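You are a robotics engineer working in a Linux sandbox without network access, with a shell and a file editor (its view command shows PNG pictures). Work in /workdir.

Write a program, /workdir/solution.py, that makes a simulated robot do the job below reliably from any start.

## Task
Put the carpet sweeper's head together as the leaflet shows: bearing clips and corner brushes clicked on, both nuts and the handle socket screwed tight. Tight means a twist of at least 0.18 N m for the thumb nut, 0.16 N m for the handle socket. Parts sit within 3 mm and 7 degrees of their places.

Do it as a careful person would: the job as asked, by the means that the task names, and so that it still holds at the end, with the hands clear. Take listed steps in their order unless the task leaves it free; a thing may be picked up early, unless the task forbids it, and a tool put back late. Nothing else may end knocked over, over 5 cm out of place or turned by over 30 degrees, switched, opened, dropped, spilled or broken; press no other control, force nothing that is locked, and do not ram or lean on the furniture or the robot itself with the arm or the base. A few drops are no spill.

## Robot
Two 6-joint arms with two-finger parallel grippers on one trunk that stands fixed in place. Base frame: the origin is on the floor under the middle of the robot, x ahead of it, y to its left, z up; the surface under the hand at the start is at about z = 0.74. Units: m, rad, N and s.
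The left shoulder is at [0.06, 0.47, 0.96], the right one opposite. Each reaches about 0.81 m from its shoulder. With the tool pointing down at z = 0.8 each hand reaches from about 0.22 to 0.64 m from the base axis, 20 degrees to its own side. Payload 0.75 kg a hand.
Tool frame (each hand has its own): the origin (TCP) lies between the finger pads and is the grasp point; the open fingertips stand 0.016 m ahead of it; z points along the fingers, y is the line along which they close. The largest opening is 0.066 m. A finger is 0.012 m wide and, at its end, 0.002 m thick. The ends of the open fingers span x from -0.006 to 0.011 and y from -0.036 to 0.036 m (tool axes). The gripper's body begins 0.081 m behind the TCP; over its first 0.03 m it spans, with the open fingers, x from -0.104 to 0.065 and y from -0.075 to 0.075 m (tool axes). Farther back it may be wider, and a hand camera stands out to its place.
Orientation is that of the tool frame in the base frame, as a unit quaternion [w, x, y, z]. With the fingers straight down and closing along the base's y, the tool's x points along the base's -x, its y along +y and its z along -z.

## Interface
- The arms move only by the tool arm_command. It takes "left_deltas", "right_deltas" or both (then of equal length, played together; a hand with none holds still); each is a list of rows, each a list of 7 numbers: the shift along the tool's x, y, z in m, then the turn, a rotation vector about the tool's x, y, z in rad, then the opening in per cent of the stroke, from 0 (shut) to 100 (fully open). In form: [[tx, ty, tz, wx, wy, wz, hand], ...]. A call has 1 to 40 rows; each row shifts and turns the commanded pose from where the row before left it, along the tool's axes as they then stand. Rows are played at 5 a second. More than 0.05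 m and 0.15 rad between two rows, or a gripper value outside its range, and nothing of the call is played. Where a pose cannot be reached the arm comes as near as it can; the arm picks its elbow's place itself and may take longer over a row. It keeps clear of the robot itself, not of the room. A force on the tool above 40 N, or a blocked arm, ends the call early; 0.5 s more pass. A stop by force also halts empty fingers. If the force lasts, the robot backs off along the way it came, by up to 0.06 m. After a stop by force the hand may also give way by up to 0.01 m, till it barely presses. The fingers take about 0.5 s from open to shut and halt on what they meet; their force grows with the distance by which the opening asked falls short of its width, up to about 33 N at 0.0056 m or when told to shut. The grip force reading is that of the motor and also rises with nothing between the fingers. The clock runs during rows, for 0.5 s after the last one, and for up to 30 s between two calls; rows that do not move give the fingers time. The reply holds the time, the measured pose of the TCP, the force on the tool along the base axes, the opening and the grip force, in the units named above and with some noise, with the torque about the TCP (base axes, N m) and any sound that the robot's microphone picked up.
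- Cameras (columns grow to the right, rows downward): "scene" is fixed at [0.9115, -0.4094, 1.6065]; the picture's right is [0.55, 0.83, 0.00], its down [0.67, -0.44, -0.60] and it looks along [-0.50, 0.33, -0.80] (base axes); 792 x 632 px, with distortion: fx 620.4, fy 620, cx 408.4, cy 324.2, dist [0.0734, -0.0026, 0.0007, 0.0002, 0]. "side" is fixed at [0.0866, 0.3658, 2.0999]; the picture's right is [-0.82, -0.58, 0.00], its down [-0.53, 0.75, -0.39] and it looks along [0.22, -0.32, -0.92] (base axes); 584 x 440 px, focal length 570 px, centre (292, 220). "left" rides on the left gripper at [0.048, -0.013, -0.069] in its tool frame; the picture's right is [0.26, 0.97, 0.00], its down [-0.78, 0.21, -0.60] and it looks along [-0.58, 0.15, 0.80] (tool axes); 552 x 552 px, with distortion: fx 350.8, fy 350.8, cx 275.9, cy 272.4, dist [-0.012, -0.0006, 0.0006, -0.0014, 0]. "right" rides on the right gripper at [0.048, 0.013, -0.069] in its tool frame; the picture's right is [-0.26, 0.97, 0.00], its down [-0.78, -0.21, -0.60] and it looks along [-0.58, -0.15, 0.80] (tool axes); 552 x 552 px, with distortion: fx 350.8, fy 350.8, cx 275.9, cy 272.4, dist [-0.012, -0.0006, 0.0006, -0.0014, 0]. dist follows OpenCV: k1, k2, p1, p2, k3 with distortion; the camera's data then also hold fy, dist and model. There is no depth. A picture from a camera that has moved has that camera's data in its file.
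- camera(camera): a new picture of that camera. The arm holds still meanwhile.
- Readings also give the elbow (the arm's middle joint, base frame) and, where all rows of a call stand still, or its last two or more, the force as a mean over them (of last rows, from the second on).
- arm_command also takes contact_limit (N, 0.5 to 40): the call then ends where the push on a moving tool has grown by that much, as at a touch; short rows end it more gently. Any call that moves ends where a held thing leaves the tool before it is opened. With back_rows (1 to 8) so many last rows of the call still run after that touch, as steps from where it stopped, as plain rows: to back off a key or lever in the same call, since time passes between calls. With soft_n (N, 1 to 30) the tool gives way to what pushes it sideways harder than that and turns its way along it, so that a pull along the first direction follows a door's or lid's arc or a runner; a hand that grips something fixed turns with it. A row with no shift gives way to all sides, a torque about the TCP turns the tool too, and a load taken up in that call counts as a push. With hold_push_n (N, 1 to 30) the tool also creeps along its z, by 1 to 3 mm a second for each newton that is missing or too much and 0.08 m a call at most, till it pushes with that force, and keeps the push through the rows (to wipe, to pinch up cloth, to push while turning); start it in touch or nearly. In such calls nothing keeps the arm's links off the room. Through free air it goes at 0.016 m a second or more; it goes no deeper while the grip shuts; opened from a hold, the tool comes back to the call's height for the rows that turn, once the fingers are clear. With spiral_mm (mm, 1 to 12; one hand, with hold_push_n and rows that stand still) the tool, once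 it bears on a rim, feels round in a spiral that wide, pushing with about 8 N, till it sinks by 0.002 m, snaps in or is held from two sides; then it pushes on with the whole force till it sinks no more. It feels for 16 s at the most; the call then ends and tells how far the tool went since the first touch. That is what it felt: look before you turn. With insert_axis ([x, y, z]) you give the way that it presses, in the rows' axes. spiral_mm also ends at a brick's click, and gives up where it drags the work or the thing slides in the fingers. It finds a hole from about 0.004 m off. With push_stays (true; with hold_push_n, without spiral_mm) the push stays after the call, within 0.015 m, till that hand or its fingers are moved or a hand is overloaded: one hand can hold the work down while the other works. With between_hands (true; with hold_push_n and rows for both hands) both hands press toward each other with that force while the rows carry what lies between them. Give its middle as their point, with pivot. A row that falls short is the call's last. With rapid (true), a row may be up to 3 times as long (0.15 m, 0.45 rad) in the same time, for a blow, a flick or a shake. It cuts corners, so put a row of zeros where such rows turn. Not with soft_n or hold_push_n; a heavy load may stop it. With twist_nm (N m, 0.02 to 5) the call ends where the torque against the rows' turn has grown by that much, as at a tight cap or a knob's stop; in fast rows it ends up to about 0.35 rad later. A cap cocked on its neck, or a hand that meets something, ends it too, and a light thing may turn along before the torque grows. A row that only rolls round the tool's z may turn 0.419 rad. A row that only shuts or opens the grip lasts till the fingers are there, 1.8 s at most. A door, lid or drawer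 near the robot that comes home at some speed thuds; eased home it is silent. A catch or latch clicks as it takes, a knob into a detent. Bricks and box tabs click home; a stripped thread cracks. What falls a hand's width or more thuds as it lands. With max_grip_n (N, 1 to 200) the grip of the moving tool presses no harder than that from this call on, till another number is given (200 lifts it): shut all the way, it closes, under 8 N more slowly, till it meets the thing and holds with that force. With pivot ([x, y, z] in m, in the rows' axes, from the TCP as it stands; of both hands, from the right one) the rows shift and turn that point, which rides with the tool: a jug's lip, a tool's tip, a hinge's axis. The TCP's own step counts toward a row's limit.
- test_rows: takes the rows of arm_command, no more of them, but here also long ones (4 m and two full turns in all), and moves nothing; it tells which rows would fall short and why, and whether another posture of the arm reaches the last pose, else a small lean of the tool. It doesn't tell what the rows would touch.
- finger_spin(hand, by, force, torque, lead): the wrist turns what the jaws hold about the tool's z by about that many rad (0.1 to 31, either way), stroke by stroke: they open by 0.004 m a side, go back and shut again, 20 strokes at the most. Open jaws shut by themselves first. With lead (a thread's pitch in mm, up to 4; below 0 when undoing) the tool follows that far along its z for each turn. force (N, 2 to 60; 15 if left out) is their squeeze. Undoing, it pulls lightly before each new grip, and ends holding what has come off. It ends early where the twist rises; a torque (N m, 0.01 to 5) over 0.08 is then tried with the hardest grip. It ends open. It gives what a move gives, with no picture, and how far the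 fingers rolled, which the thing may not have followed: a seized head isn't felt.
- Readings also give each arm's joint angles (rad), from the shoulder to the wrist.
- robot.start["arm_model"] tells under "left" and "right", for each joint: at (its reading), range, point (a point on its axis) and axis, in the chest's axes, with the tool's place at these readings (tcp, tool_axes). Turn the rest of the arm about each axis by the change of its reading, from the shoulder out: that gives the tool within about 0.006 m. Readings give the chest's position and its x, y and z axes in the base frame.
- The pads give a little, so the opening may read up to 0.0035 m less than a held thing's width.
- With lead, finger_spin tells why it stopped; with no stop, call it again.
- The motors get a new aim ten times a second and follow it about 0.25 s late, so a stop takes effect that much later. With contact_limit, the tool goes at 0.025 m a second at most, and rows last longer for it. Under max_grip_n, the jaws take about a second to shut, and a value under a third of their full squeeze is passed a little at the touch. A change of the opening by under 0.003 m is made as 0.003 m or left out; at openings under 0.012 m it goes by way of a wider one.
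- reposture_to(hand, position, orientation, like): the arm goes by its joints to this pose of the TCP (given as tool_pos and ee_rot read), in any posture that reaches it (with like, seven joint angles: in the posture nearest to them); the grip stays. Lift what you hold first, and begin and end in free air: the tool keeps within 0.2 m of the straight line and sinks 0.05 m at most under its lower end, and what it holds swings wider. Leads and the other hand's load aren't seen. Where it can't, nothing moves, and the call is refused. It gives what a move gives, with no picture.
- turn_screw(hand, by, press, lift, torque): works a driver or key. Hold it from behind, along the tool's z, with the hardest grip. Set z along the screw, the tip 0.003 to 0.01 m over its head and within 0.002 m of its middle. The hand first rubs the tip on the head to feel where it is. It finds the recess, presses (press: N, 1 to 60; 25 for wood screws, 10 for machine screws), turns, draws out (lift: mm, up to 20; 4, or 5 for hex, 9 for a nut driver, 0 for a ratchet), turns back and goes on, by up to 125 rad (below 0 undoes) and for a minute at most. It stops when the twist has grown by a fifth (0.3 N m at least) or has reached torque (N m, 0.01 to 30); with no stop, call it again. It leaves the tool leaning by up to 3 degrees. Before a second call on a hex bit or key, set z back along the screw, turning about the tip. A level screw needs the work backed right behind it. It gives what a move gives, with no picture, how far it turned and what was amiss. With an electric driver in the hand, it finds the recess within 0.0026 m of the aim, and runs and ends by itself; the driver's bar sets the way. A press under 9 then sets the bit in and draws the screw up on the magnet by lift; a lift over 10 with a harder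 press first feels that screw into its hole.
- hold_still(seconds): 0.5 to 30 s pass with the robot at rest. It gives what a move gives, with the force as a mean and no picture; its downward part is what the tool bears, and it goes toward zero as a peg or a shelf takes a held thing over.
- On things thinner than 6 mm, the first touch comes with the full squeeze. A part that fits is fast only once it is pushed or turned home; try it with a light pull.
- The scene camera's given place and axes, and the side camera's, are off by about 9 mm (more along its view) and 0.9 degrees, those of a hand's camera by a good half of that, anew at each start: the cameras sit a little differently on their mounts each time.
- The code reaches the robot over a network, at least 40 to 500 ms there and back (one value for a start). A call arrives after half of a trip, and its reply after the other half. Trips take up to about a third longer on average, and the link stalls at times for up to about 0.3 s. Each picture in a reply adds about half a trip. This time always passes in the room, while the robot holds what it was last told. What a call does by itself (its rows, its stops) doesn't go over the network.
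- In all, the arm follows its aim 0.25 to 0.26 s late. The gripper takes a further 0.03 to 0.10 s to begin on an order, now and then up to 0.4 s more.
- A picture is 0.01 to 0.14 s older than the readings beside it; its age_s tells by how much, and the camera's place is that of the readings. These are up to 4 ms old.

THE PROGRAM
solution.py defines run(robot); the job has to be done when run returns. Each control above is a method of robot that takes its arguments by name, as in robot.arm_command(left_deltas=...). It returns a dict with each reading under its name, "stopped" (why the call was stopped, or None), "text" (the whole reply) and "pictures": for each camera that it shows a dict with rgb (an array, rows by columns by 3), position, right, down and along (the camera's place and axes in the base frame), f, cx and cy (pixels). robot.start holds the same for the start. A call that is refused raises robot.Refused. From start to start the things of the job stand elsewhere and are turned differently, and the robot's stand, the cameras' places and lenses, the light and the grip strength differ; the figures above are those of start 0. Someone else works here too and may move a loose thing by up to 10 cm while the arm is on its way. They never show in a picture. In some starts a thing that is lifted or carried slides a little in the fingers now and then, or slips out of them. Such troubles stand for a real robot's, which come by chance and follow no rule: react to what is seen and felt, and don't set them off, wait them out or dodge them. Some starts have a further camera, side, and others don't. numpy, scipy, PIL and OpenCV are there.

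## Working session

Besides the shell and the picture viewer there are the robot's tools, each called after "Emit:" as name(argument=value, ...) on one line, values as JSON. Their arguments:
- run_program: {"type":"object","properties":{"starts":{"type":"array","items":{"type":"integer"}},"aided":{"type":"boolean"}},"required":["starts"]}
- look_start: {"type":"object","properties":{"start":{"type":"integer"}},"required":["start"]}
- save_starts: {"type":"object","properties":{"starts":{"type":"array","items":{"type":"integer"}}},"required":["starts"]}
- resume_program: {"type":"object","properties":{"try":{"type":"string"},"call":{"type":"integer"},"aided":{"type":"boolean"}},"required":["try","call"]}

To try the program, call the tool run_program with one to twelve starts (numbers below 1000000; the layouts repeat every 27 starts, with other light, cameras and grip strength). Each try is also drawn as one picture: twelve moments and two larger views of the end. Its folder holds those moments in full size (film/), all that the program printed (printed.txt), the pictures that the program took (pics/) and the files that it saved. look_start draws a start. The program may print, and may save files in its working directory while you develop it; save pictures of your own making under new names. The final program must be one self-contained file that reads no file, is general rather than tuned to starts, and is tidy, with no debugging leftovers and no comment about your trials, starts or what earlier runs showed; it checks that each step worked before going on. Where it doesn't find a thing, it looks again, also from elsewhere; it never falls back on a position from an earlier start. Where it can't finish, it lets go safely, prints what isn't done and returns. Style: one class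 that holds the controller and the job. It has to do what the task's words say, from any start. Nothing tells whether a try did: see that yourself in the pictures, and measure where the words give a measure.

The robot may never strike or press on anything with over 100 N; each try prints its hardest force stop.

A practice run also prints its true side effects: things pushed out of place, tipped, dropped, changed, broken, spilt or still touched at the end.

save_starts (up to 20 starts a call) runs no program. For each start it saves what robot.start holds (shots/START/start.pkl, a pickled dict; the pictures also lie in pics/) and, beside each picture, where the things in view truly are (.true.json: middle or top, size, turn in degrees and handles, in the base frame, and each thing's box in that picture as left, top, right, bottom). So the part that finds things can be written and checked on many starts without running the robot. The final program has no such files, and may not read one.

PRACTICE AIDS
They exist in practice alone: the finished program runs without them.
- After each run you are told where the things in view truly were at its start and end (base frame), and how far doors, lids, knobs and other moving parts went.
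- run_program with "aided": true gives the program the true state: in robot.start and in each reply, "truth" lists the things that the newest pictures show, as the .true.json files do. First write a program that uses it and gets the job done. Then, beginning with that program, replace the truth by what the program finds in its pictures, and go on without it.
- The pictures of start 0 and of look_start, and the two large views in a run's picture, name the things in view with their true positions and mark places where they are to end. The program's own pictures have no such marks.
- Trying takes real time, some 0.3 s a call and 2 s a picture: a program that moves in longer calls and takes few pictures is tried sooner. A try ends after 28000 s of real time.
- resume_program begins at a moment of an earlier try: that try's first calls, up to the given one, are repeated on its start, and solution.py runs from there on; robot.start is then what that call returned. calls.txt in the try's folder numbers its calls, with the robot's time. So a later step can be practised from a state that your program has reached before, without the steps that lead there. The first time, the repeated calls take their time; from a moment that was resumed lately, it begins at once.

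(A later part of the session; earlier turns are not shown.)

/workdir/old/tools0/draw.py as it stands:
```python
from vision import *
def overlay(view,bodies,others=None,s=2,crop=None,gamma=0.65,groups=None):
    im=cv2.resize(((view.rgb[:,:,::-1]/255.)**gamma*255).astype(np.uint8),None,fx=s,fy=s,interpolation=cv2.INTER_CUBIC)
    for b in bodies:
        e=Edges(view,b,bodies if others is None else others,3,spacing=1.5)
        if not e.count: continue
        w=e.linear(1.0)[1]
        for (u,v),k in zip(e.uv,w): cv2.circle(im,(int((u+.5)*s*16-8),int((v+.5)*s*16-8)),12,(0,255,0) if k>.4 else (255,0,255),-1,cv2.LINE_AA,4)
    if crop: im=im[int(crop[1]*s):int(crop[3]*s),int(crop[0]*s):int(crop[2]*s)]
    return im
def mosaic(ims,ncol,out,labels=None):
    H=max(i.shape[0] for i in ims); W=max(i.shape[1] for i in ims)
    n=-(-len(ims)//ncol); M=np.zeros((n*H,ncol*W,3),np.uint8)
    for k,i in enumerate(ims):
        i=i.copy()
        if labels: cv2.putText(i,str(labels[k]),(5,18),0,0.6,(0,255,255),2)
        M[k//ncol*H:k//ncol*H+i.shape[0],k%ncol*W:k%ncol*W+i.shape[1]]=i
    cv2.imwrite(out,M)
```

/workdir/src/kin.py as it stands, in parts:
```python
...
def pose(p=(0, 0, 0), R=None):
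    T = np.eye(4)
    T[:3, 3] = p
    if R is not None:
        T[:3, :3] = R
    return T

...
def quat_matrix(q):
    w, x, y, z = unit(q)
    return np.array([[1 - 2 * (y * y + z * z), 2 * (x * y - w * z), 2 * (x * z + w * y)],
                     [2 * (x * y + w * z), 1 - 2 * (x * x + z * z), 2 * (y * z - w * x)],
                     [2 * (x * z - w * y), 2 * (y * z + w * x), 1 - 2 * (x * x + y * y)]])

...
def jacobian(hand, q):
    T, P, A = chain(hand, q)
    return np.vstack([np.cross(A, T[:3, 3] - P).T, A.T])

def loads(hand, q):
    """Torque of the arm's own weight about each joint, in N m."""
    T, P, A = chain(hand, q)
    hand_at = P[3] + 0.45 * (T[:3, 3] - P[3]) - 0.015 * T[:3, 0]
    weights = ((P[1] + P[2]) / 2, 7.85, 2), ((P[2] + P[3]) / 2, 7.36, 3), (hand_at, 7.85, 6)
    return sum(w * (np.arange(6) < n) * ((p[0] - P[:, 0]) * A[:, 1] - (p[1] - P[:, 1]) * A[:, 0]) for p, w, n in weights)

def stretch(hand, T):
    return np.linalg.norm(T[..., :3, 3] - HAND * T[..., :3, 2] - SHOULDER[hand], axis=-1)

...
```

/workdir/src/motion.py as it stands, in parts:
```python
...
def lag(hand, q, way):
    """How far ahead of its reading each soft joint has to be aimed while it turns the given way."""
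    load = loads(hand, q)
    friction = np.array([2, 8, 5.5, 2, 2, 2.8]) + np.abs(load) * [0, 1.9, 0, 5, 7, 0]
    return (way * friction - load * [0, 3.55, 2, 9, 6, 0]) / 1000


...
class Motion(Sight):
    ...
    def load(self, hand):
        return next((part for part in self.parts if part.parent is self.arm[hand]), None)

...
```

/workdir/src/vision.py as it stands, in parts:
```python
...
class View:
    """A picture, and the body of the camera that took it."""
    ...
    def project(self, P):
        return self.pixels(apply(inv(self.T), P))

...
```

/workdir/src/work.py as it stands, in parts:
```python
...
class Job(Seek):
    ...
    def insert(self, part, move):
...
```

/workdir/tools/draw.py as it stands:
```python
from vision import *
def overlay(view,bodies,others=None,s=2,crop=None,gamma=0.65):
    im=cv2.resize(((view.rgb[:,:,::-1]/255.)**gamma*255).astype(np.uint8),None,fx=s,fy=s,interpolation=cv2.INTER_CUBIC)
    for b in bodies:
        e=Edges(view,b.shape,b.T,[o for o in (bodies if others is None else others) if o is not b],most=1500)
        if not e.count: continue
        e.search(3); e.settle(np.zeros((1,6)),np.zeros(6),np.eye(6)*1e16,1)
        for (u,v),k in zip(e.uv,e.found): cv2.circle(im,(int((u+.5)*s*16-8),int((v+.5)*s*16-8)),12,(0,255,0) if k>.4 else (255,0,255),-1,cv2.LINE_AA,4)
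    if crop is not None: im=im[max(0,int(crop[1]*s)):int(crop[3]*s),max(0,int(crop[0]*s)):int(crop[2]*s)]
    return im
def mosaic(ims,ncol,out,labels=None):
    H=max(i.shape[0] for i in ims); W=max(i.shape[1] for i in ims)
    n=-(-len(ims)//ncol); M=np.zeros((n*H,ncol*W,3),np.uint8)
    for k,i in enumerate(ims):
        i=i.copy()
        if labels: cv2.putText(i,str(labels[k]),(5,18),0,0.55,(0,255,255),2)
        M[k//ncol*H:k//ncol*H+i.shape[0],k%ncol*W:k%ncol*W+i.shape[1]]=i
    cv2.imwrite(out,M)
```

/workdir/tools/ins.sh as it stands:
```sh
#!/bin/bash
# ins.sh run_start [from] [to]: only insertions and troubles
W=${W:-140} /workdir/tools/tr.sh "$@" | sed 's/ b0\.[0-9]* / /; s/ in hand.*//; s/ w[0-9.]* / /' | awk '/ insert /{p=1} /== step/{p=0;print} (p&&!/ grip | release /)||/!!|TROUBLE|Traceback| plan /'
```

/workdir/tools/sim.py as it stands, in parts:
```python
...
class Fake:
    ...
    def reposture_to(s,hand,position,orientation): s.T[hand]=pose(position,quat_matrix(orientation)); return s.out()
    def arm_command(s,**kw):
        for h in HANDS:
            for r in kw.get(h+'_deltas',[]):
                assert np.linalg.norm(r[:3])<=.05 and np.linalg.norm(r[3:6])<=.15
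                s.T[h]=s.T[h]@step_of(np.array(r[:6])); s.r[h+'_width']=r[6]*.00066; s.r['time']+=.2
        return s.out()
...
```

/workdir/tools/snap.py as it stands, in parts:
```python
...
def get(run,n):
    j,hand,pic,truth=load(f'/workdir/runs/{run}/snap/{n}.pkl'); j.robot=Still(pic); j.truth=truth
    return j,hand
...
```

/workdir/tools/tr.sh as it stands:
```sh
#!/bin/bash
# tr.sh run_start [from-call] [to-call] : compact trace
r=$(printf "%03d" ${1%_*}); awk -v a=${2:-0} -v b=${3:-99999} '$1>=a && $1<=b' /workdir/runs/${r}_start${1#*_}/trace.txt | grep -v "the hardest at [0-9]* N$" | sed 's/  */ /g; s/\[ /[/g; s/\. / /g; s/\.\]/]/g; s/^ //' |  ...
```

```bash
cd /workdir; export OMP_NUM_THREADS=1; python tools/snap.py -n 3 -s 480 23_0:566,572,575,637,648,651
```

```text
(no output)
```

View /workdir/v/a.png

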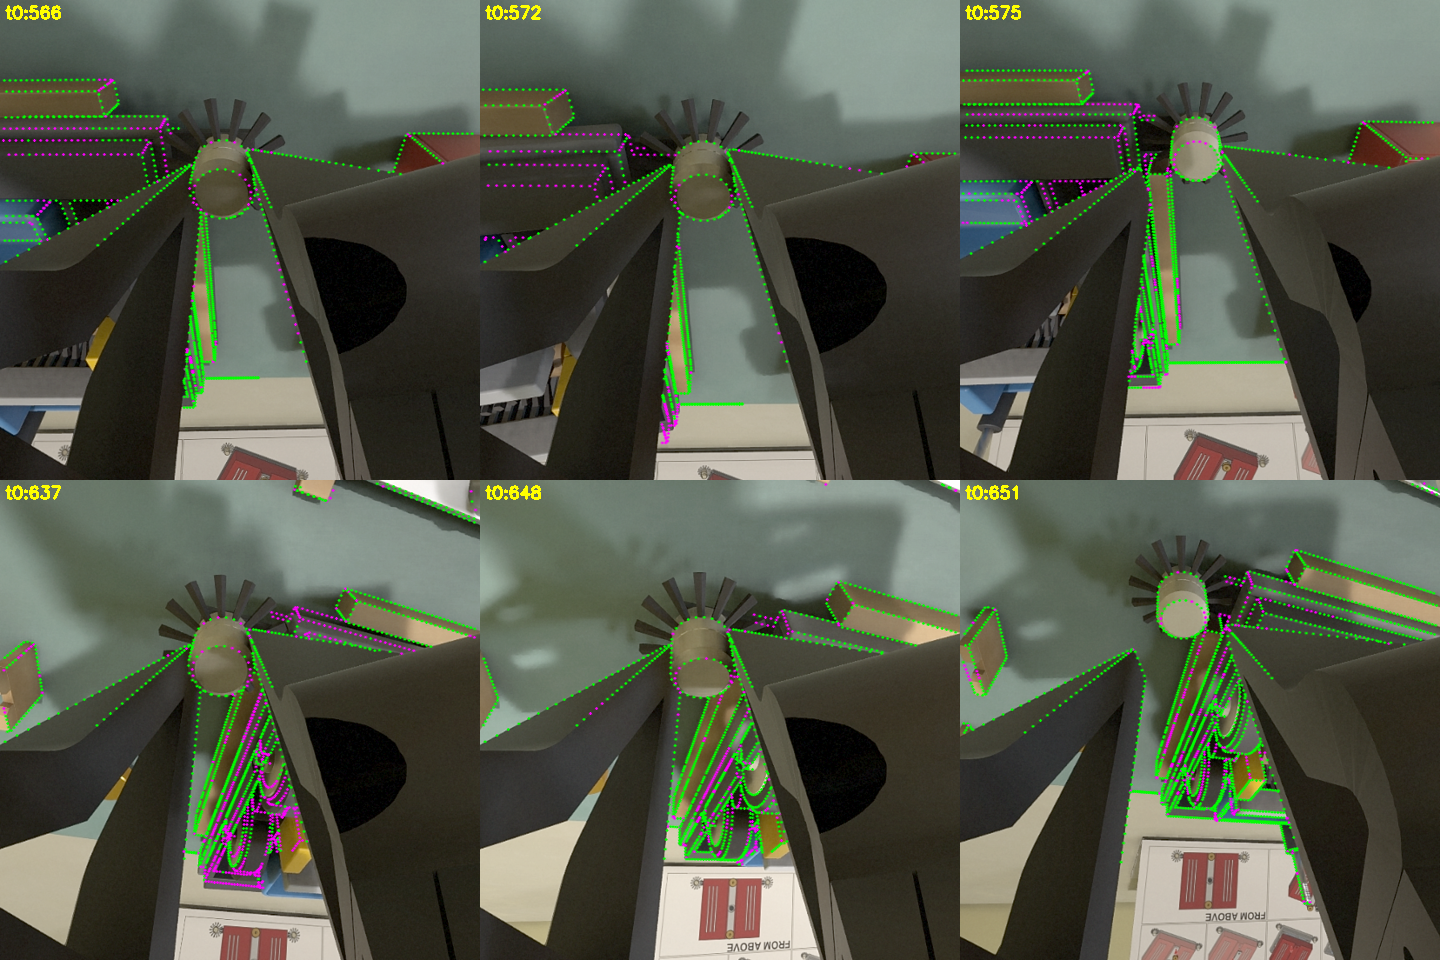

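View /workdir/runs/023_start0/film.png

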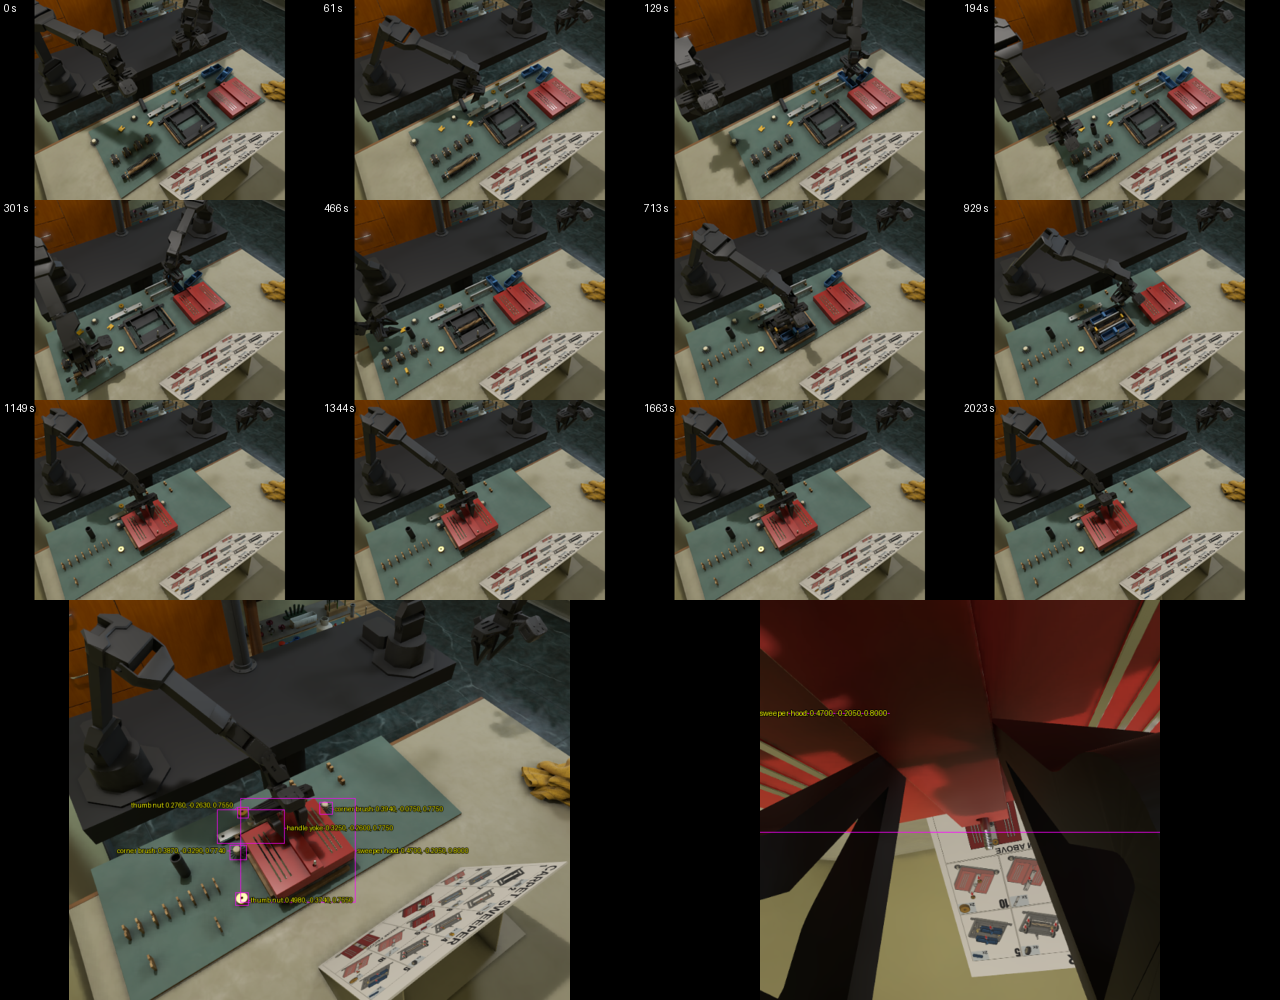

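```bash
cd /workdir; export OMP_NUM_THREADS=1; cat > /tmp/g.py <<'E'
import sys; sys.path[:0]=['/workdir/src','/workdir/tools']
from snap import *
import glob
c=[]
for s in (0,5,7):
    for f in glob.glob(f'runs/023_start{s}/snap/[0-9]*.pkl'):
        n=int(f.split('/')[-1][:-4])
        if n<175:
            j,h=get(f'023_start{s}',n); T=j.lens[h].T
            v=View(j.robot.r['pictures'][h],j.lens[h]); u=v.project(np.array([[0,0,.01],[-.08,.1,.01],[-.08,-.1,.01]]))
            if (np.abs(u[0]-276)<200).all() and u[0][1]<330: c.append((s,n,h,(T[:3,3]*1e3).round(),u[0].round()))
for x in sorted(c,key=lambda x:x[3][2])[:24]: print(*x)
E
python /tmp/g.py
```

```text
0 78 right [-162. -324.   64.] [331. 168.]
0 76 right [-161. -325.   85.] [327. 150.]
0 82 right [-161. -324.  110.] [325. 120.]
0 174 right [-15. -37. 119.] [258. 171.]
7 174 right [ -9. -39. 121.] [281. 169.]
0 172 right [-15. -37. 143.] [261. 148.]
7 172 right [ -8. -38. 145.] [281. 145.]
5 173 right [-16. -40. 148.] [261. 150.]
7 31 right [-35. -76. 282.] [194. 168.]
5 43 left [-119.  117.  293.] [131. 158.]
7 4 left [-259.  102.  293.] [121. 290.]
0 19 right [-84. -99. 294.] [149. 182.]
5 4 left [-258.   65.  295.] [145. 289.]
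0 42 left [-85. 102. 298.] [168. 116.]
5 45 left [ 35. 106. 298.] [435. 186.]
5 39 right [  38. -100.  299.] [106. 107.]
5 19 right [-121. -101.  301.] [128. 149.]
0 4 left [-284.  101.  324.] [116. 283.]
7 3 right [-344.  -84.  405.] [396. 283.]
```

```bash
cd /workdir; export OMP_NUM_THREADS=1; python tools/snap.py -r -g 0.45 -n 2 -s 700 23_0:78,76 23_5:4 23_7:4
```

```text
(no output)
```

View /workdir/v/a.png

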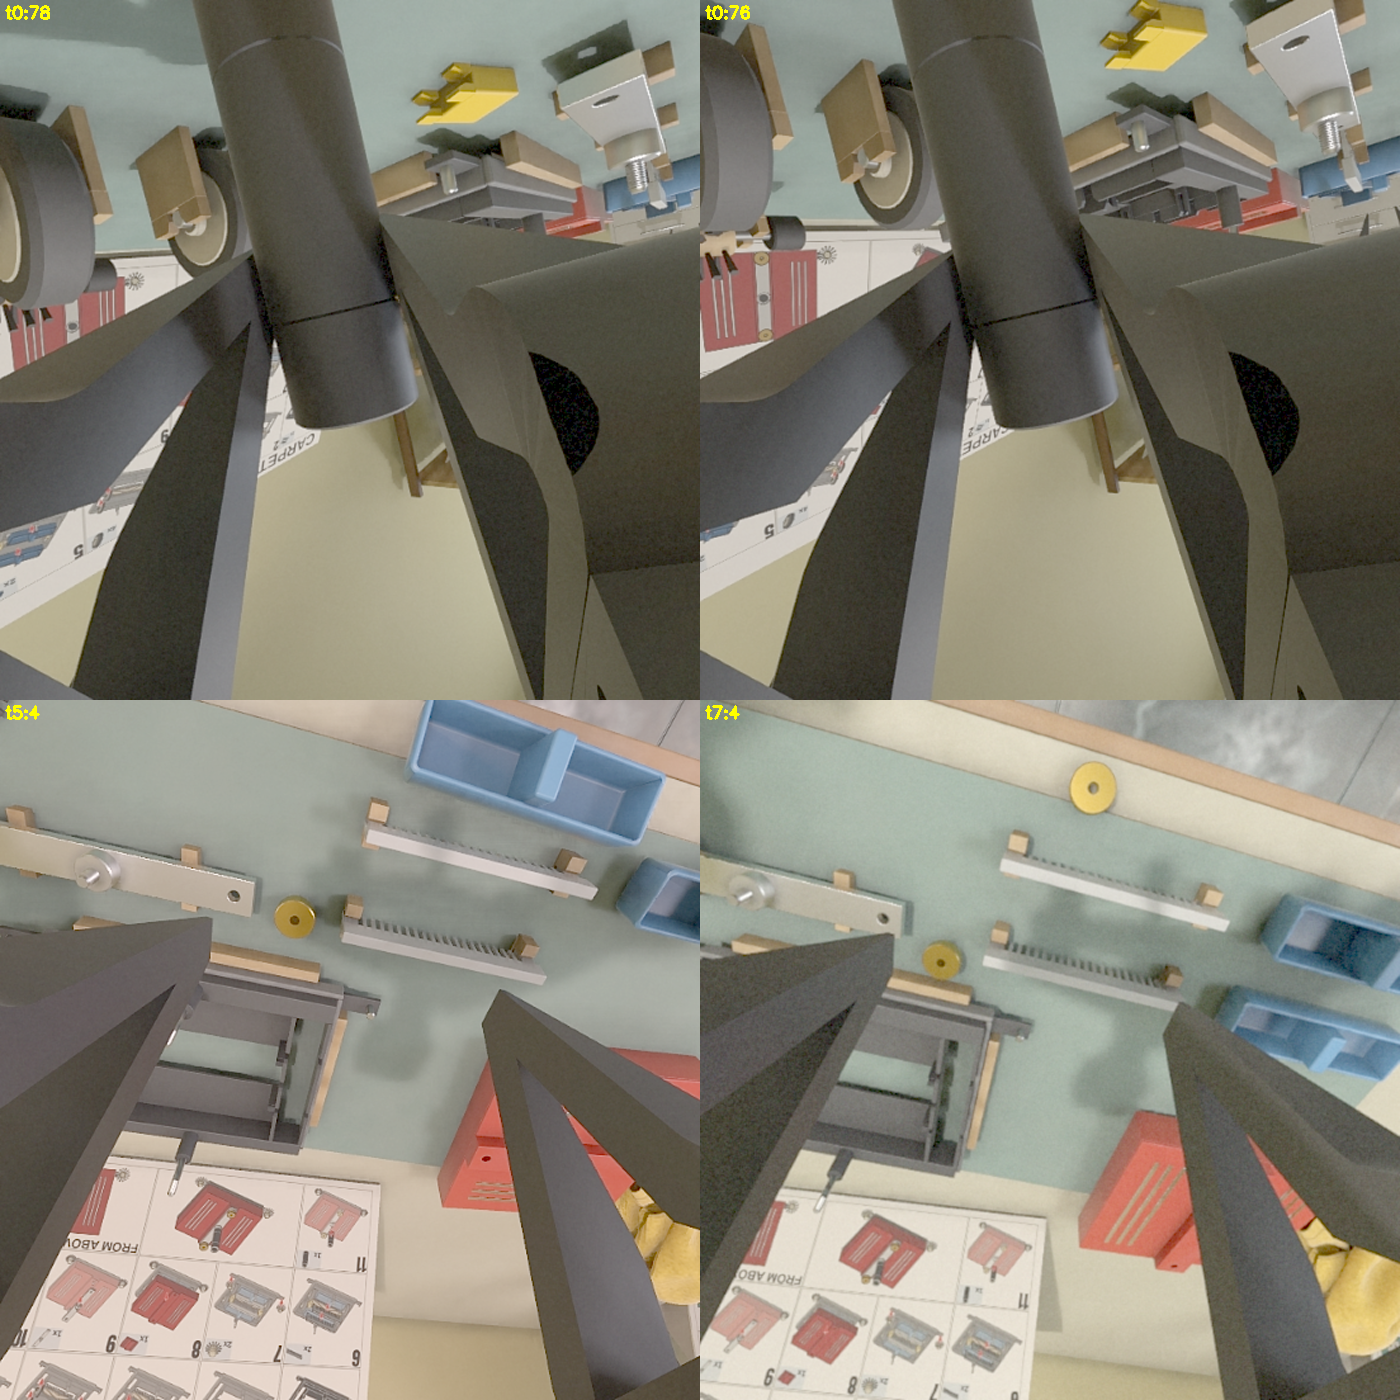

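```bash
cd /workdir; W=120 tools/ins.sh 23_5 408 640 | grep -v "^[0-9]* [0-9]* shift.*\[[^]]* [1-9][0-9]\.[0-9]\] \[" | awk 'NR<75'; echo ...; W=150 tools/tr.sh 23_5 640 | grep -E "TROUBLE|plan|!!|adopt|release" | head -40
```

```text
408 720 == step 12 call 408
408 720 plan comb@[-146 160 23]t0 r>[27 -0 38]SEAT lean 0 0 goal tilt 0 cpu 0.0
416 734 insert comb@[-145 162 55]t3 r>[27 -0 38]SEAT
418 737 see r f0.64 comb s0.76 err [0.8 -0.1 45.4] [-1.6 0.3 -0.3]
420 740 see r f0.62 comb s0.74 err [1.1 1.3 21.5] [-0.5 -0.1 -0 ]
422 741 see r f0.58 comb s0.75 err [1.7 1.9 21.6] [-0.1 -0.2 -0 ]
422 741 feel right comb@[28 2 60]t0 [26 0 38] 0.0177 0.0014
424 749 see r f0.72 comb s0.68 err [0.6 1.8 13.6] [0.1 0.2 0 ]
426 751 see r f0.69 comb s0.69 err [1.3 2.6 11.2] [1.4 0.3 -0.9]
426 751 feel right comb@[28 2 49]t1 [26 0 38] 0.0128 0.0020
428 760 shift r miss [1.7 1.4 4.9] F [-5 -4 8] [1.6 1.7 8.7] [0.6 -0 -0.9]
429 760 see r f0.70 comb s0.69 err [1.2 1.8 8.7] [1.5 -0 -1 ]
429 760 feel right comb@[28 2 46]t1 [26 0 38] 0.0105 0.0030
431 770 shift r miss [1.9 2.7 6.4] F [-5 -2 13] [2.1 2.9 9.5] [0.4 -0.4 -0.2]
432 770 see r f0.70 comb s0.64 err [2.3 4 9.4] [0.7 -0.7 0 ]
434 772 see r f0.56 comb s0.70 err [-0.9 2.8 18.2] [0.5 -0.6 0.8]
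435 773 shift r miss [1.6 1.6 2.9] F [-9 -4 3] [1.8 1.9 23 ] [0.5 -0.4 0.2]
436 773 see r f0.69 comb s0.71 err [1.9 2.2 23 ] [0.9 -0.4 0.3]
436 773 feel right comb@[28 2 61]t1 [26 0 38] 0.0177 0.0019
438 781 see r f0.66 comb s0.70 err [1.5 3.6 14.6] [0.3 -0.2 0.5]
440 783 see r f0.69 comb s0.69 err [3 3.5 13.4] [0.5 -0.5 0.1]
440 783 feel right comb@[30 3 51]t1 [26 0 38] 0.0140 0.0020
442 792 shift r miss [1.5 1.4 5.3] F [-1 -0 8] [1.6 1.7 7.8] [0.5 -0.2 -0 ]
443 792 see r f0.63 comb s0.68 err [0.7 1.3 7.8] [0.5 -0.2 -0.2]
443 792 feel right comb@[27 1 46]t1 [26 0 38] 0.0084 0.0030
445 801 shift r miss [1.7 1.4 6.7] F [-1 -1 12] [1.8 1.5 5.8] [0.3 -0.3 -0.3]
446 801 see r f0.71 comb s0.71 err [1.3 2.5 6.8] [3 0.1 -0.9]
448 803 see r f0.64 comb s0.69 err [2.3 2.9 22.9] [0.8 -0.1 -0.1]
450 805 see r f0.63 comb s0.69 err [2.6 1.4 23.2] [0.4 -0.4 0 ]
450 805 feel right comb@[29 1 61]t1 [26 0 38] 0.0177 0.0024
452 812 see r f0.67 comb s0.69 err [-0.3 -1.4 14.3] [-4.8 -0.4 -0.4]
453 814 shift r miss [0.6 1.9 2.9] F [11 8 -3] [0.8 2 23 ] [0.2 -0.3 -0 ]
454 814 see r f0.61 comb s0.69 err [0.7 2.4 23 ] [1.3 -0.4 0 ]
455 816 shift r miss [0.1 1 -0.2] F [-10 -6 0] [0.2 1.1 20 ] [0.2 -0.3 0 ]
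456 816 see r f0.68 comb s0.70 err [0.2 1.5 19.8] [0.7 -0.3 0.2]
456 816 feel right comb@[27 1 58]t1 [26 0 38] 0.0177 0.0029
458 824 see r f0.66 comb s0.67 err [-0.1 1 13.8] [0.3 0 -0.1]
459 826 shift r miss [-0.2 1.3 2.2] F [-7 -6 5] [-0.2 1.4 9 ] [0.2 0.1 -0.3]
460 828 shift r miss [0.5 1.1 5.3] F [-4 -2 8] [0.4 1.2 7.3] [0.1 0 -0.3]
461 828 see r f0.70 comb s0.65 err [0.2 1.1 7.5] [0.4 0.1 -0.3]
461 828 feel right comb@[27 1 45]t0 [26 0 38] 0.0080 0.0020
463 837 shift r miss [1.5 2.5 6 ] F [1 2 8] [1.8 2.7 5.9] [0.5 -0.5 0.2]
464 837 see r f0.71 comb s0.67 err [1.6 3.1 5.9] [1.1 -0.5 0.4]
464 837 feel right comb@[28 3 44]t1 [26 0 38] 0.0073 0.0030
466 846 shift r miss [0.9 1.4 6 ] F [1 -0 13] [0.9 1.4 5 ] [0.2 -0.1 -0.4]
467 846 see r f0.72 comb s0.69 err [0.4 3.2 5.5] [4 0.2 -0.6]
467 846 TROUBLE the comb does not go in
468 849 put comb@[28 6 85]t4 r>[-146 160 23]
470 852 see r f0.58 comb s0.71 [-145.3 164.1 55.3] t2
471 854 shift r miss [0.2 2.5 2.7] F [2 1 4] 
472 854 see r f0.56 comb s0.67 [-146.1 163.5 30.5] t3
473 857 shift r miss [0.2 2 4 ] F [-3 -5 6] 
475 860 shift r miss [1 1.6 3 ] F [-0 0 -5] 
476 860 see r f0.58 comb s0.79 [-147 159.3 26.3] t6
476 860 seek None
476 860 install comb [26 0 38]
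476 860 plan comb@[-147 159 26]t6 r>[27 -0 38]SEAT lean 6 0 goal tilt 0 cpu 0.0
476 860 pick comb@[-147 159 26]t6 r>[27 -0 38]SEAT
478 862 see r f0.63 comb s0.73 [-147 159.7 26 ] t6
479 865 shift r miss [-0 1.9 1.1] F [1 1 3] 
480 865 see r f0.56 comb s0.68 [-146.9 160.4 24.8] t6
481 867 shift r miss [-0.1 0.5 -1.6] F [3 3 3] 
482 867 see r f0.55 comb s0.67 [-146.8 160.9 23.8] t6
484 871 shift r miss [0.4 0.7 2.3] F [1 0 -5] 
484 871 insert comb@[-146 162 56]t6 r>[27 -0 38]SEAT
486 874 see r f0.60 comb s0.77 err [-0.1 2.3 44.5] [-1 -0 0]
488 876 see r f0.70 comb s0.72 err [-0 2 20.6] [-0.2 0.1 -0.1]
489 878 shift r miss [0.8 0.4 0.8] F [9 6 -3] [0.8 0.4 21 ] [0.2 0 -0.1]
490 878 see r f0.63 comb s0.75 err [0.7 0.6 21.1] [0.2 0.1 -0.1]
490 878 feel right comb@[27 0 59]t0 [26 0 38] 0.0177 0.0014
492 885 see r f0.70 comb s0.70 err [-0.4 -0.4 12.1] [-0.1 -0 -0.3]
493 888 shift r miss [0 -0.2 0.4] F [2 -0 2] [0.1 -0.2 5.5] [0.1 -0.2 -0.1]
494 889 shift r miss [0.4 0.1 3.6] F [-1 -2 7] [0.5 0.2 2.1] [0 -0.4 -0.1]
495 889 see r f0.63 comb s0.70 err [0.3 -0.2 2.1] [-0.3 -0.4 -0.2]
...
660 1190 release brush@[-82 127 15]t7 r>[-80 127 26]SEAT 
663 1194 TROUBLE the brush does not sit right
663 1194 plan brush@[-80 130 17]t5 r>[-80 127 26]SEAT lean 5 0 goal tilt 0 cpu 0.5
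685 1224 release brush@[-81 127 17]t1 r>[-80 127 26]SEAT 
688 1228 TROUBLE the brush does not sit right
688 1228 plan brush@[-81 129 18]t2 r>[-80 127 26]SEAT lean 2 0 goal tilt 0 cpu 0.5
699 1248 !! arm_command stopped in row 17 (right hand): the held thing left the tool; the commanded pose is now the measured one
700 1249 TROUBLE an arm fell short
905 1770 plan brush r>[-80 127 26]SEAT lean 0 0 goal tilt 0 cpu 0.6
912 1783 TROUBLE the brush was missed
1113 2289 plan brush r>[-80 127 26]SEAT lean 0 0 goal tilt 0 cpu 0.3
1120 2302 TROUBLE the brush was missed
```

```bash
cd /workdir; export OMP_NUM_THREADS=1; cat > /tmp/fr.py <<'E'
import sys,pickle; sys.path[:0]=['/workdir/src']
from motion import *
np.set_printoptions(precision=1,suppress=True,linewidth=200)
def data(run,hand):
    f=open(f'/workdir/runs/{run}/mech.pkl','rb'); out=[]
    while True:
        try: L=pickle.load(f)
        except EOFError: break
        for h,aim,r in L:
            if h==hand: out.append((aim,ik(h,pose(r['tool_pos'],quat_matrix(r['ee_rot']))),np.array(r['force']),np.delete(r['joint angles'],2) if 'joint angles' in r else None))
    return out
for run in ('023_start0','023_start5','023_start7'):
  for hand in ('right','left'):
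    D=data(run,hand); A=np.array([d[0] for d in D]); Q=np.array([d[1] for d in D]); F=np.array([d[2] for d in D])
    L=np.array([loads(hand,q) for q in Q]); P=np.array([fk(hand,q)[:3,3] for q in Q]); dq=np.diff(Q,axis=0,prepend=Q[:1]); dp=np.linalg.norm(np.diff(P,axis=0,prepend=P[:1]),axis=1)
    print(run,hand,len(D))
    for j in range(6):
        k=(np.abs(dq[:,j])>0.005)&(dp<0.06)&(F[:,2]<5.5)
        if k.sum()<8: continue
        s=np.sign(dq[k,j]); e=(A-Q)[k,j]*1e3; nom=np.array([lag(hand,q,np.sign(d))[j] for q,d in zip(Q[k],dq[k])])*1e3
        n0=np.array([lag(hand,q,0)[j] for q in Q[k]])*1e3
        X=np.column_stack([nom-n0,np.ones(k.sum())]); w=np.ones(k.sum())
        for _ in range(5):
            c=np.linalg.lstsq(X*w[:,None],(e-n0)*w,rcond=None)[0]; r=e-n0-X@c; w=1/np.sqrt(1+(r/1.5)**2)
        print('  j',j,'n',k.sum(),'nominal fr %.1f'%np.abs(nom-n0).mean(),'scale %.2f off %.1f'%tuple(c),'mad before %.2f after %.2f'%(np.median(np.abs(e-nom)),np.median(np.abs(r))))
E
python /tmp/fr.py
```

```text
023_start0 right 683
  j 0 n 38 nominal fr 2.0 scale 1.16 off 1.4 mad before 1.69 after 1.02
  j 1 n 364 nominal fr 20.9 scale 0.94 off 6.5 mad before 5.60 after 4.29
  j 2 n 246 nominal fr 5.5 scale 0.61 off -13.0 mad before 12.05 after 9.02
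  j 3 n 251 nominal fr 2.7 scale 0.13 off 2.7 mad before 5.26 after 4.69
  j 4 n 373 nominal fr 2.7 scale 1.14 off 4.4 mad before 5.06 after 4.87
  j 5 n 285 nominal fr 2.8 scale 0.17 off -1.2 mad before 5.38 after 4.86
023_start0 left 64
  j 1 n 28 nominal fr 21.5 scale 1.04 off -0.8 mad before 1.70 after 1.59
  j 2 n 19 nominal fr 5.5 scale 1.29 off -1.1 mad before 2.84 after 1.26
  j 3 n 17 nominal fr 2.9 scale 0.70 off 1.0 mad before 1.77 after 1.50
  j 4 n 30 nominal fr 2.6 scale 1.48 off 1.3 mad before 3.99 after 2.72
  j 5 n 23 nominal fr 2.8 scale 0.43 off -1.1 mad before 2.99 after 3.20
023_start5 right 517
  j 0 n 65 nominal fr 2.0 scale 1.34 off -1.2 mad before 1.71 after 1.50
  j 1 n 223 nominal fr 22.0 scale 0.92 off 0.4 mad before 2.83 after 3.07
  j 2 n 201 nominal fr 5.5 scale 0.89 off 3.0 mad before 4.26 after 3.96
  j 3 n 121 nominal fr 2.4 scale 0.96 off -1.3 mad before 2.87 after 2.30
  j 4 n 238 nominal fr 2.7 scale 1.01 off -1.9 mad before 3.82 after 3.64
  j 5 n 147 nominal fr 2.8 scale 1.14 off -1.3 mad before 3.77 after 3.37
023_start5 left 132
  j 1 n 22 nominal fr 20.8 scale 1.04 off 1.0 mad before 2.20 after 1.53
  j 2 n 16 nominal fr 5.5 scale 0.71 off 1.2 mad before 2.88 after 3.32
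  j 4 n 25 nominal fr 2.5 scale 1.95 off -2.2 mad before 4.48 after 3.07
  j 5 n 8 nominal fr 2.8 scale 1.15 off 4.5 mad before 5.43 after 2.88
023_start7 right 316
  j 0 n 26 nominal fr 2.0 scale 1.40 off 0.4 mad before 1.58 after 1.90
  j 1 n 158 nominal fr 20.9 scale 0.90 off 2.8 mad before 2.96 after 2.15
  j 2 n 131 nominal fr 5.5 scale 0.91 off -1.5 mad before 2.90 after 3.05
  j 3 n 93 nominal fr 2.7 scale 0.22 off 4.3 mad before 5.53 after 2.56
  j 4 n 165 nominal fr 2.9 scale 1.00 off -0.4 mad before 3.33 after 3.15
  j 5 n 99 nominal fr 2.8 scale 0.53 off -3.2 mad before 4.55 after 3.65
023_start7 left 93
  j 1 n 37 nominal fr 22.2 scale 0.95 off -0.4 mad before 2.33 after 2.42
  j 2 n 32 nominal fr 5.5 scale 1.29 off 2.9 mad before 5.12 after 4.23
  j 3 n 16 nominal fr 2.6 scale 0.12 off 0.1 mad before 3.01 after 2.72
  j 4 n 39 nominal fr 3.0 scale 1.20 off -1.2 mad before 3.32 after 2.74
  j 5 n 22 nominal fr 2.8 scale 0.45 off -0.7 mad before 3.68 after 2.61
```

```bash
cd /workdir; export OMP_NUM_THREADS=1; cat > /tmp/fr2.py <<'E'
exec(open('/tmp/fr.py').read().split('for run in')[0])
hand='right'; D=data('023_start0',hand); n=0
for i,(a,q,F,_) in enumerate(D):
    P=fk(hand,q)[:3,3]
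    if math.dist(P[:2],(0.393,-0.075))<0.012 and P[2]<.83 and n<22:
        n+=1; print(i,'P',P*1e3,'aimP',(fk(hand,a)[:3,3]-P)*1e3,'dq',(q-D[i-1][1])*1e3,'e',(a-q-lag(hand,q,0))*1e3,'F',F.round(),'%.3f'%stretch(hand,fk(hand,q)))
print(q.round(2),loads(hand,q)); print(jacobian(hand,q)[:3]*1e3)
E
python /tmp/fr2.py
```

```text
287 P [399.3 -84.3 823.5] aimP [2.3 4.1 3.3] dq [  617.5   662.9 -1275.7     4.3   606.7  2188. ] e [  2.2  35.9 -20.   -0.3  14.2   3.2] F [2. 2. 4.] 0.527
290 P [399.7 -84.  795.5] aimP [3.7 4.8 2.4] dq [  1.1  15.   -5.4  -2.6 -18.2   1.9] e [  3.   35.8 -17.6  -6.    4.4   6.1] F [-4. -4.  3.] 0.516
291 P [399.6 -84.4 791.2] aimP [4.4 4.8 1.7] dq [ 0.2  7.2  2.3 -1.5 -8.1  0.6] e [  1.6  37.  -17.6  -4.7   1.3   6. ] F [-3. -2.  6.] 0.515
292 P [399.7 -84.1 786. ] aimP [3.9 3.7 5.5] dq [  0.2   8.3   3.5   0.3 -14.6  -2.3] e [  1.   31.  -20.1  -5.   16.4   7.8] F [-3. -2.  5.] 0.515
293 P [399.5 -84.5 789.4] aimP [ 8.2  8.1 24.5] dq [ 0.3 -6.6 -0.1 -1.8  8.   5.4] e [ -0.2  -6.  -19.2  -3.2  12.7   2.4] F [ 1.  1. -6.] 0.515
301 P [400.4 -84.1 786.6] aimP [3.6 4.9 6.3] dq [ 0.4 -0.5  0.3  1.6 -1.1 -0.3] e [  2.9  30.  -19.7  -4.3  10.7   8. ] F [-2. -2.  6.] 0.538
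302 P [399.3 -85.1 823.1] aimP [ 7.5  8.4 28.1] dq [ -0.8 -60.5 -14.1  -0.2  77.2   6.3] e [  1.9 -11.2 -20.6  -3.1   7.9   3.3] F [-1. -0. -4.] 0.540
303 P [399.1 -83.7 824.3] aimP [ 5.   7.2 23. ] dq [ 20.5 -45.2  74.6 -46.7 -93.1 -21.8] e [  3.7 -11.9  -1.7  -3.4  -5.9   1.4] F [ 9. 11. -2.] 0.529
304 P [398.2 -84.8 800.5] aimP [2.6 4.3 2.7] dq [  1.9  31.9  25.4  -4.1 -57.9   3.4] e [ 3.1 30.1 -7.5 -2.8 -3.1  5.2] F [3. 2. 3.] 0.525
305 P [398.5 -85.4 799.6] aimP [4.5 6.8 6.4] dq [ 0.5  1.5  0.3 -4.7 -0.6  0.3] e [  2.5  30.9 -22.6   0.2   5.6   6.6] F [-6. -6.  2.] 0.525
306 P [399.1 -84.6 790.7] aimP [4.4 6.8 5.2] dq [  0.2  18.3  -2.6   0.5 -15.7   0.9] e [  2.5  31.2 -19.    0.3   0.2   5.6] F [-4. -6.  2.] 0.526
307 P [399.8 -83.9 787.6] aimP [3.5 5.7 3.4] dq [ -0.7   5.8   0.1   2.  -10.   -2. ] e [  3.1  33.6 -16.7  -1.7   1.6   7.4] F [-4. -4.  4.] 0.526
308 P [399.5 -83.8 782. ] aimP [3.  4.7 7.6] dq [ 1.7 13.1 -4.7 -3.1 -3.1  4.7] e [  1.4  22.8 -11.    1.3   6.7   2.7] F [5. 5. 5.] 0.526
309 P [399.8 -83.4 788.7] aimP [ 7.8  9.1 24.1] dq [ -0.6 -16.8   7.7   2.   -0.7   0.8] e [  1.1  -5.5 -17.5  -0.8   6.9   1.7] F [ 2.  1. -3.] 0.525
310 P [399.4 -84.4 778.7] aimP [3.3 4.1 9.2] dq [ -0.6  18.2   1.9   0.1 -14.3  -5.7] e [  0.8  23.7 -19.1  -0.8  21.1   6. ] F [1. 1. 3.] 0.525
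317 P [401.2 -83.  824.7] aimP [ 7.7  7.7 28.9] dq [  0.6 -58.6 -11.5   0.1  72.7   7.2] e [  0.9 -12.8 -19.8  -3.7   8.8   1.7] F [ 0.  1. -5.] 0.543
318 P [400.4 -83.6 825.8] aimP [ 5.5  7.2 24.2] dq [  20.1  -58.3   99.1  -49.9 -112.2    5. ] e [  3.3  -6.7 -15.3  -4.8   9.7   3.5] F [11. 10. -2.] 0.529
319 P [399.9 -83.5 801.1] aimP [4.8 5.2 5.7] dq [  1.6  46.3   1.6  -0.9 -35.4   0.9] e [  1.9  27.4 -13.4  -4.8  -2.5   3.9] F [-4. -5.  2.] 0.529
320 P [400.3 -83.4 801. ] aimP [5.9 4.2 6.7] dq [-1.   0.5 -0.5  1.5 -1.1 -3.6] e [ -2.6  31.1 -23.6  -0.6  11.5  -0.7] F [-9. -9.  2.] 0.529
321 P [401.  -83.5 793.8] aimP [6.4 4.9 4.4] dq [ -1.6  14.4  -1.3   1.7 -11.4  -3.2] e [ -2.   34.8 -22.6  -1.6   3.    1.1] F [-7. -6.  3.] 0.529
322 P [401.5 -83.1 789.6] aimP [6.  4.4 3.8] dq [-0.2  9.3 -2.6  0.2 -6.6 -0.8] e [ -1.8  33.2 -17.4  -2.2  -1.1   3.8] F [-8. -8.  5.] 0.529
323 P [401.3 -82.9 786.1] aimP [5.2 3.  5.9] dq [ 0.   7.1 -0.7  1.7 -4.9  0.9] e [ -1.8  28.3 -15.5  -4.3   8.    3.9] F [-6. -5.  6.] 0.530
[ 0.7  0.4  1.9 -0.9  0.6  1.6] [0.  6.3 2.8 0.3 0.  0. ]
[[-244.3 -100.5 -285.7  -89.6  -32.3    0. ]
 [ 406.9  -87.2 -248.    15.3 -197.4    0. ]
 [   0.  -467.4 -284.6  -58.6   -2.1    0. ]]
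```

```bash
cd /workdir; export OMP_NUM_THREADS=1; cat > /tmp/fr3.py <<'E'
exec(open('/tmp/fr.py').read().split('for run in')[0])
hand='right'
for run in ('023_start0','023_start5','023_start7'):
    D=data(run,hand); print(run)
    E=[]
    for i,(a,q,F,_) in enumerate(D):
        dq=q-D[i-1][1]; w=np.clip(dq/0.004,-1,1)
        if F[2]<5.5 and abs(dq[1])>0.004:
            T=fk(hand,q); d=fk(hand,a-lag(hand,q,w)); E.append(np.concatenate([[i],(a-q-lag(hand,q,w))*1e3,(d[:3,3]-T[:3,3])*1e3,gap(T,d)[:3]*1e3]))
    E=np.array(E)
    for c in np.array_split(E,len(E)//28): m=np.median(c,0); print('  %3d'%m[0],m[1:7],'base',m[7:10],'tool',m[10:])
E
python /tmp/fr3.py
```

```text
023_start0
   14 [-0.7  0.2 -0.4  0.2  0.8 -0.9] base [ 0.2 -0.2 -0.1] tool [ 0.3 -0.2  0.1]
   56 [ 0.9  0.3 -1.4  0.2  0.4 -0.5] base [-0.4 -0.  -0.1] tool [0.1 0.1 0.1]
   94 [ 1.8  0.4 -3.9  0.5  0.6 -0.5] base [0.6 1.1 0.1] tool [-0.8 -0.1 -0.3]
  136 [ 3.7  1.6 -1.5  0.8 -1.7  2. ] base [ 0.4  0.9 -0.3] tool [0.3 0.1 0.3]
  183 [ 2.8  3.5 -3.3 -2.5 -2.3  2.7] base [ 0.6  1.  -0.8] tool [-0.5  1.   0.9]
  221 [ 2.3  5.5 -5.6 -2.5 -0.4  3.1] base [ 0.7  1.4 -0.9] tool [-0.4  1.2  1.2]
  257 [  2.9  10.4 -15.4  -2.6   5.8   5.2] base [ 1.7  2.2 -0.5] tool [-1.7 -2.2  0.7]
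  297 [  2.5  10.3 -15.1  -1.9   7.1   4.2] base [ 1.3  2.6 -0.2] tool [-1.8  1.5  0. ]
  342 [-0.5  4.7 -8.6 -1.7 -0.2  1.3] base [ 2.2  1.3 -0.7] tool [-1.1  0.5  1. ]
  399 [ -2.4   4.6 -11.1   0.8   0.2  -1.4] base [3.3 0.7 1.5] tool [ 3.5 -1.1  0. ]
  449 [ -0.1   4.3 -14.7   1.6   3.9  -2.5] base [2.3 2.1 1.5] tool [ 2.4 -2.2 -0.4]
  505 [  0.7   7.1 -15.    2.3   5.6   1.7] base [2.7 3.2 1.6] tool [ 2.8 -2.7 -0.1]
  555 [  0.4  10.5 -20.1   7.4   7.7  -3.6] base [3.2 3.3 0.5] tool [ 2.7 -3.5  0.9]
  600 [  0.3  11.4 -26.6   8.2  12.4  -7.3] base [3.8 3.7 1. ] tool [ 3.2 -3.7  0.5]
  652 [  0.3  10.2 -25.8  10.6  11.3  -7.6] base [4.  3.6 1.3] tool [-3.5  3.8  0.4]
023_start5
   14 [ 0.8  2.3  2.6 -1.5 -2.9  0.9] base [-0.6 -0.  -1.3] tool [0.5 0.1 1.1]
   53 [ 0.8 -0.1  2.  -0.1 -1.8  0.3] base [-0.6  0.6  0. ] tool [0.6 0.  0.1]
   93 [ 0.9  1.1  1.3  1.7 -1.8  0.5] base [-0.2  0.6 -0.7] tool [-0.  0.  1.]
  133 [-1.4 -1.3  3.2  1.3 -1.2  1. ] base [-0.6 -0.6 -0.1] tool [ 0.6 -0.6  0. ]
  174 [ 1.3 -4.7  8.8 -1.4 -5.6  3.7] base [-1.5 -0.7 -0.5] tool [-0.6 -0.   0.2]
  219 [-1.5 -3.3 13.9 -2.8 -7.  -1.7] base [-0.7 -2.4 -1.6] tool [2.3 0.7 1.6]
  261 [-2.   1.2  2.7 -2.5 -1.5 -1.2] base [ 0.6 -1.7 -1.3] tool [ 1.6 -0.5  1.6]
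  317 [-3.1  1.8  2.6 -1.8 -2.9 -1.1] base [ 0.5 -1.4 -1.2] tool [ 1.2 -0.3  1.3]
  355 [-2.1 -0.6 -1.  -0.2 -0.1 -2.2] base [ 1.1 -0.9 -0.2] tool [ 1.  -0.7  0.3]
  387 [-1.3 -1.8  2.6 -0.3 -0.6  0.3] base [-0.2 -0.9  0.6] tool [ 0.8 -0.2 -0.7]
  415 [ 1.  -4.9  4.7 -1.5  1.9  0.7] base [-1.2 -0.7  0.6] tool [ 0.  -0.2 -0.7]
  445 [ 0.  -1.1 -0.7 -2.   3.1 -0.3] base [-0.1 -0.5  0.6] tool [-0.  -0.  -0.6]
  473 [ 0.2 -3.7 -2.3 -4.9  5.5  2.1] base [-0.3 -1.1  1.6] tool [ 1.2  0.1 -1.5]
  501 [-3.  -0.4 -0.6 -3.8  0.3  0.1] base [ 0.6 -2.  -0.2] tool [-1.6 -0.   0.2]
023_start7
   14 [-0.7 -1.4  2.3 -0.2 -0.2 -1.4] base [-1.1 -0.5  0.1] tool [ 0.6 -0.1 -0.1]
   54 [ 0.1  1.2 -0.2  1.2 -0.2  1.2] base [-0.3 -0.2 -0.4] tool [ 0.3 -0.2  0.5]
   96 [ 1.   2.6 -1.   1.9 -2.4 -2.5] base [ 0.2  0.7 -0.7] tool [ 0.5 -0.   0.7]
  137 [-0.   3.1 -1.3  5.9 -1.9 -3.6] base [-0.4  0.6 -1. ] tool [0.6 0.8 1. ]
  177 [ 0.4  1.5 -1.1  6.  -0.7 -5.1] base [-0.4  1.2 -0.4] tool [0.8 0.6 0.4]
  213 [ 1.3  3.3 -7.4  5.3  2.8 -2. ] base [-0.4  2.1 -0.2] tool [-0.4 -0.3 -0. ]
  253 [ 3.8  7.3 -1.9  2.6 -2.6 -4.1] base [-1.2  2.1 -3.5] tool [ 0.4 -0.1  2.4]
  293 [ 0.1 -0.5  0.8  0.   1.3  2.6] base [-0.3 -0.3 -0.7] tool [0.  0.1 0.4]
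```

```bash
cd /workdir; sed -n 200,203p runs/023_start0/calls.txt | cut -c1-300; cat > solution.py <<'E'
import sys; sys.path.insert(0,'/workdir/src')
from motion import *
np.set_printoptions(precision=2,suppress=True,linewidth=200)
def run(robot):
    rng=np.random.default_rng(1); h='right'
    T0=pose([0.42,-0.3,0.95],ry(np.pi)); out=open('log.txt','w')
    def rep(): return robot.reposture_to(hand=h,position=T0[:3,3].tolist(),orientation=[0,0,1,0])
    for name,amp,rot_amp,dec in (('zero',0,0,9),('small',0.002,0,9),('mm',0.015,0,3),('float',0.015,0,9),('rot',0.015,0.05,9)):
        rep(); P=[]
        for c in range(7):
            Ts=[T0]+[T0@pose((rng.uniform(-1,1,3)*amp).round(dec),rot(rng.uniform(-1,1,3)*rot_amp*0.7)) for _ in range(30)]+[T0@pose([0.01,0.01,-0.02])]*2+[T0@pose([0.005,0.005,-0.01]),T0@pose([0.002,0.002,-0.004]),T0@pose([0.001,0.001,-0.001]),T0,T0]
            rows=[gap(a,b).round(12).tolist()+[100.0] for a,b in zip(Ts,Ts[1:])]
            try: r=robot.arm_command(right_deltas=rows)
            except robot.Refused as e: print('refused',file=out); continue
            g=gap(T0,pose(r['right_tool_pos'],quat_matrix(r['right_ee_rot'])))*1e3; print(name,g,file=out,flush=True)
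E
```

```text
200 340.5 s arm_command
201 341.8 s arm_command
202 341.9 s camera
203 342.4 s camera
```

Emit:
run_program(starts=[0], aided=true)

```text
start 0: the program ran to its end; ended at 287 s after 40 calls; force stops 0; side effects: none; picture: runs/024_start0/film.png
truly, at the start (base frame, m): brush roller middle [0.62, -0.335, 0.773], turned 0.0 degrees; sweeper wheel middle [0.529, -0.245, 0.773], turned 0.0 degrees; sweeper wheel middle [0.529, -0.303, 0.773], turned 0.0 degrees; fluff pan middle [0.422, 0.353, 0.771], turned -74.0 degrees; brush comb middle [0.415, 0.135, 0.771], turned -90.0 degrees; sweeper wheel middle [0.529, -0.361, 0.773], turned 0.0 degrees; sweeper wheel middle [0.529, -0.419, 0.773], turned 0.0 degrees; fluff pan middle [0.352, 0.315, 0.771], turned -90.0 degrees; brush comb middle [0.355, 0.135, 0.771], turned -90.0 degrees; sweeper hood middle [0.57, 0.275, 0.772], turned -90.0 degrees; handle yoke middle [0.415, -0.085, 0.775], turned 0.0 degrees; bearing clip middle [0.4, -0.324, 0.752], turned -68.0 degrees; corner brush middle [0.381, -0.243, 0.759], turned -104.0 degrees; thumb nut middle [0.314, 0.085, 0.752], turned 154.0 degrees; bearing clip middle [0.453, -0.189, 0.752], turned 113.0 degrees; corner brush middle [0.392, -0.46, 0.759], turned 90.0 degrees
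truly, at the end (base frame, m): brush roller middle [0.62, -0.335, 0.773], turned 0.0 degrees; sweeper wheel middle [0.529, -0.245, 0.773], turned 0.0 degrees; sweeper wheel middle [0.529, -0.303, 0.773], turned 0.0 degrees; fluff pan middle [0.422, 0.353, 0.771], turned -74.0 degrees; brush comb middle [0.415, 0.135, 0.771], turned -90.0 degrees; sweeper wheel middle [0.529, -0.361, 0.773], turned 0.0 degrees; sweeper wheel middle [0.529, -0.419, 0.773], turned 0.0 degrees; fluff pan middle [0.352, 0.315, 0.771], turned -90.0 degrees; brush comb middle [0.355, 0.135, 0.771], turned -90.0 degrees; sweeper hood middle [0.57, 0.275, 0.772], turned -90.0 degrees; handle yoke middle [0.415, -0.085, 0.775], turned 0.0 degrees; bearing clip middle [0.4, -0.324, 0.752], turned -68.0 degrees; corner brush middle [0.381, -0.243, 0.759], turned -104.0 degrees; thumb nut middle [0.314, 0.085, 0.752], turned 154.0 degrees; bearing clip middle [0.453, -0.189, 0.752], turned 113.0 degrees; corner brush middle [0.392, -0.46, 0.759], turned 90.0 degrees
```

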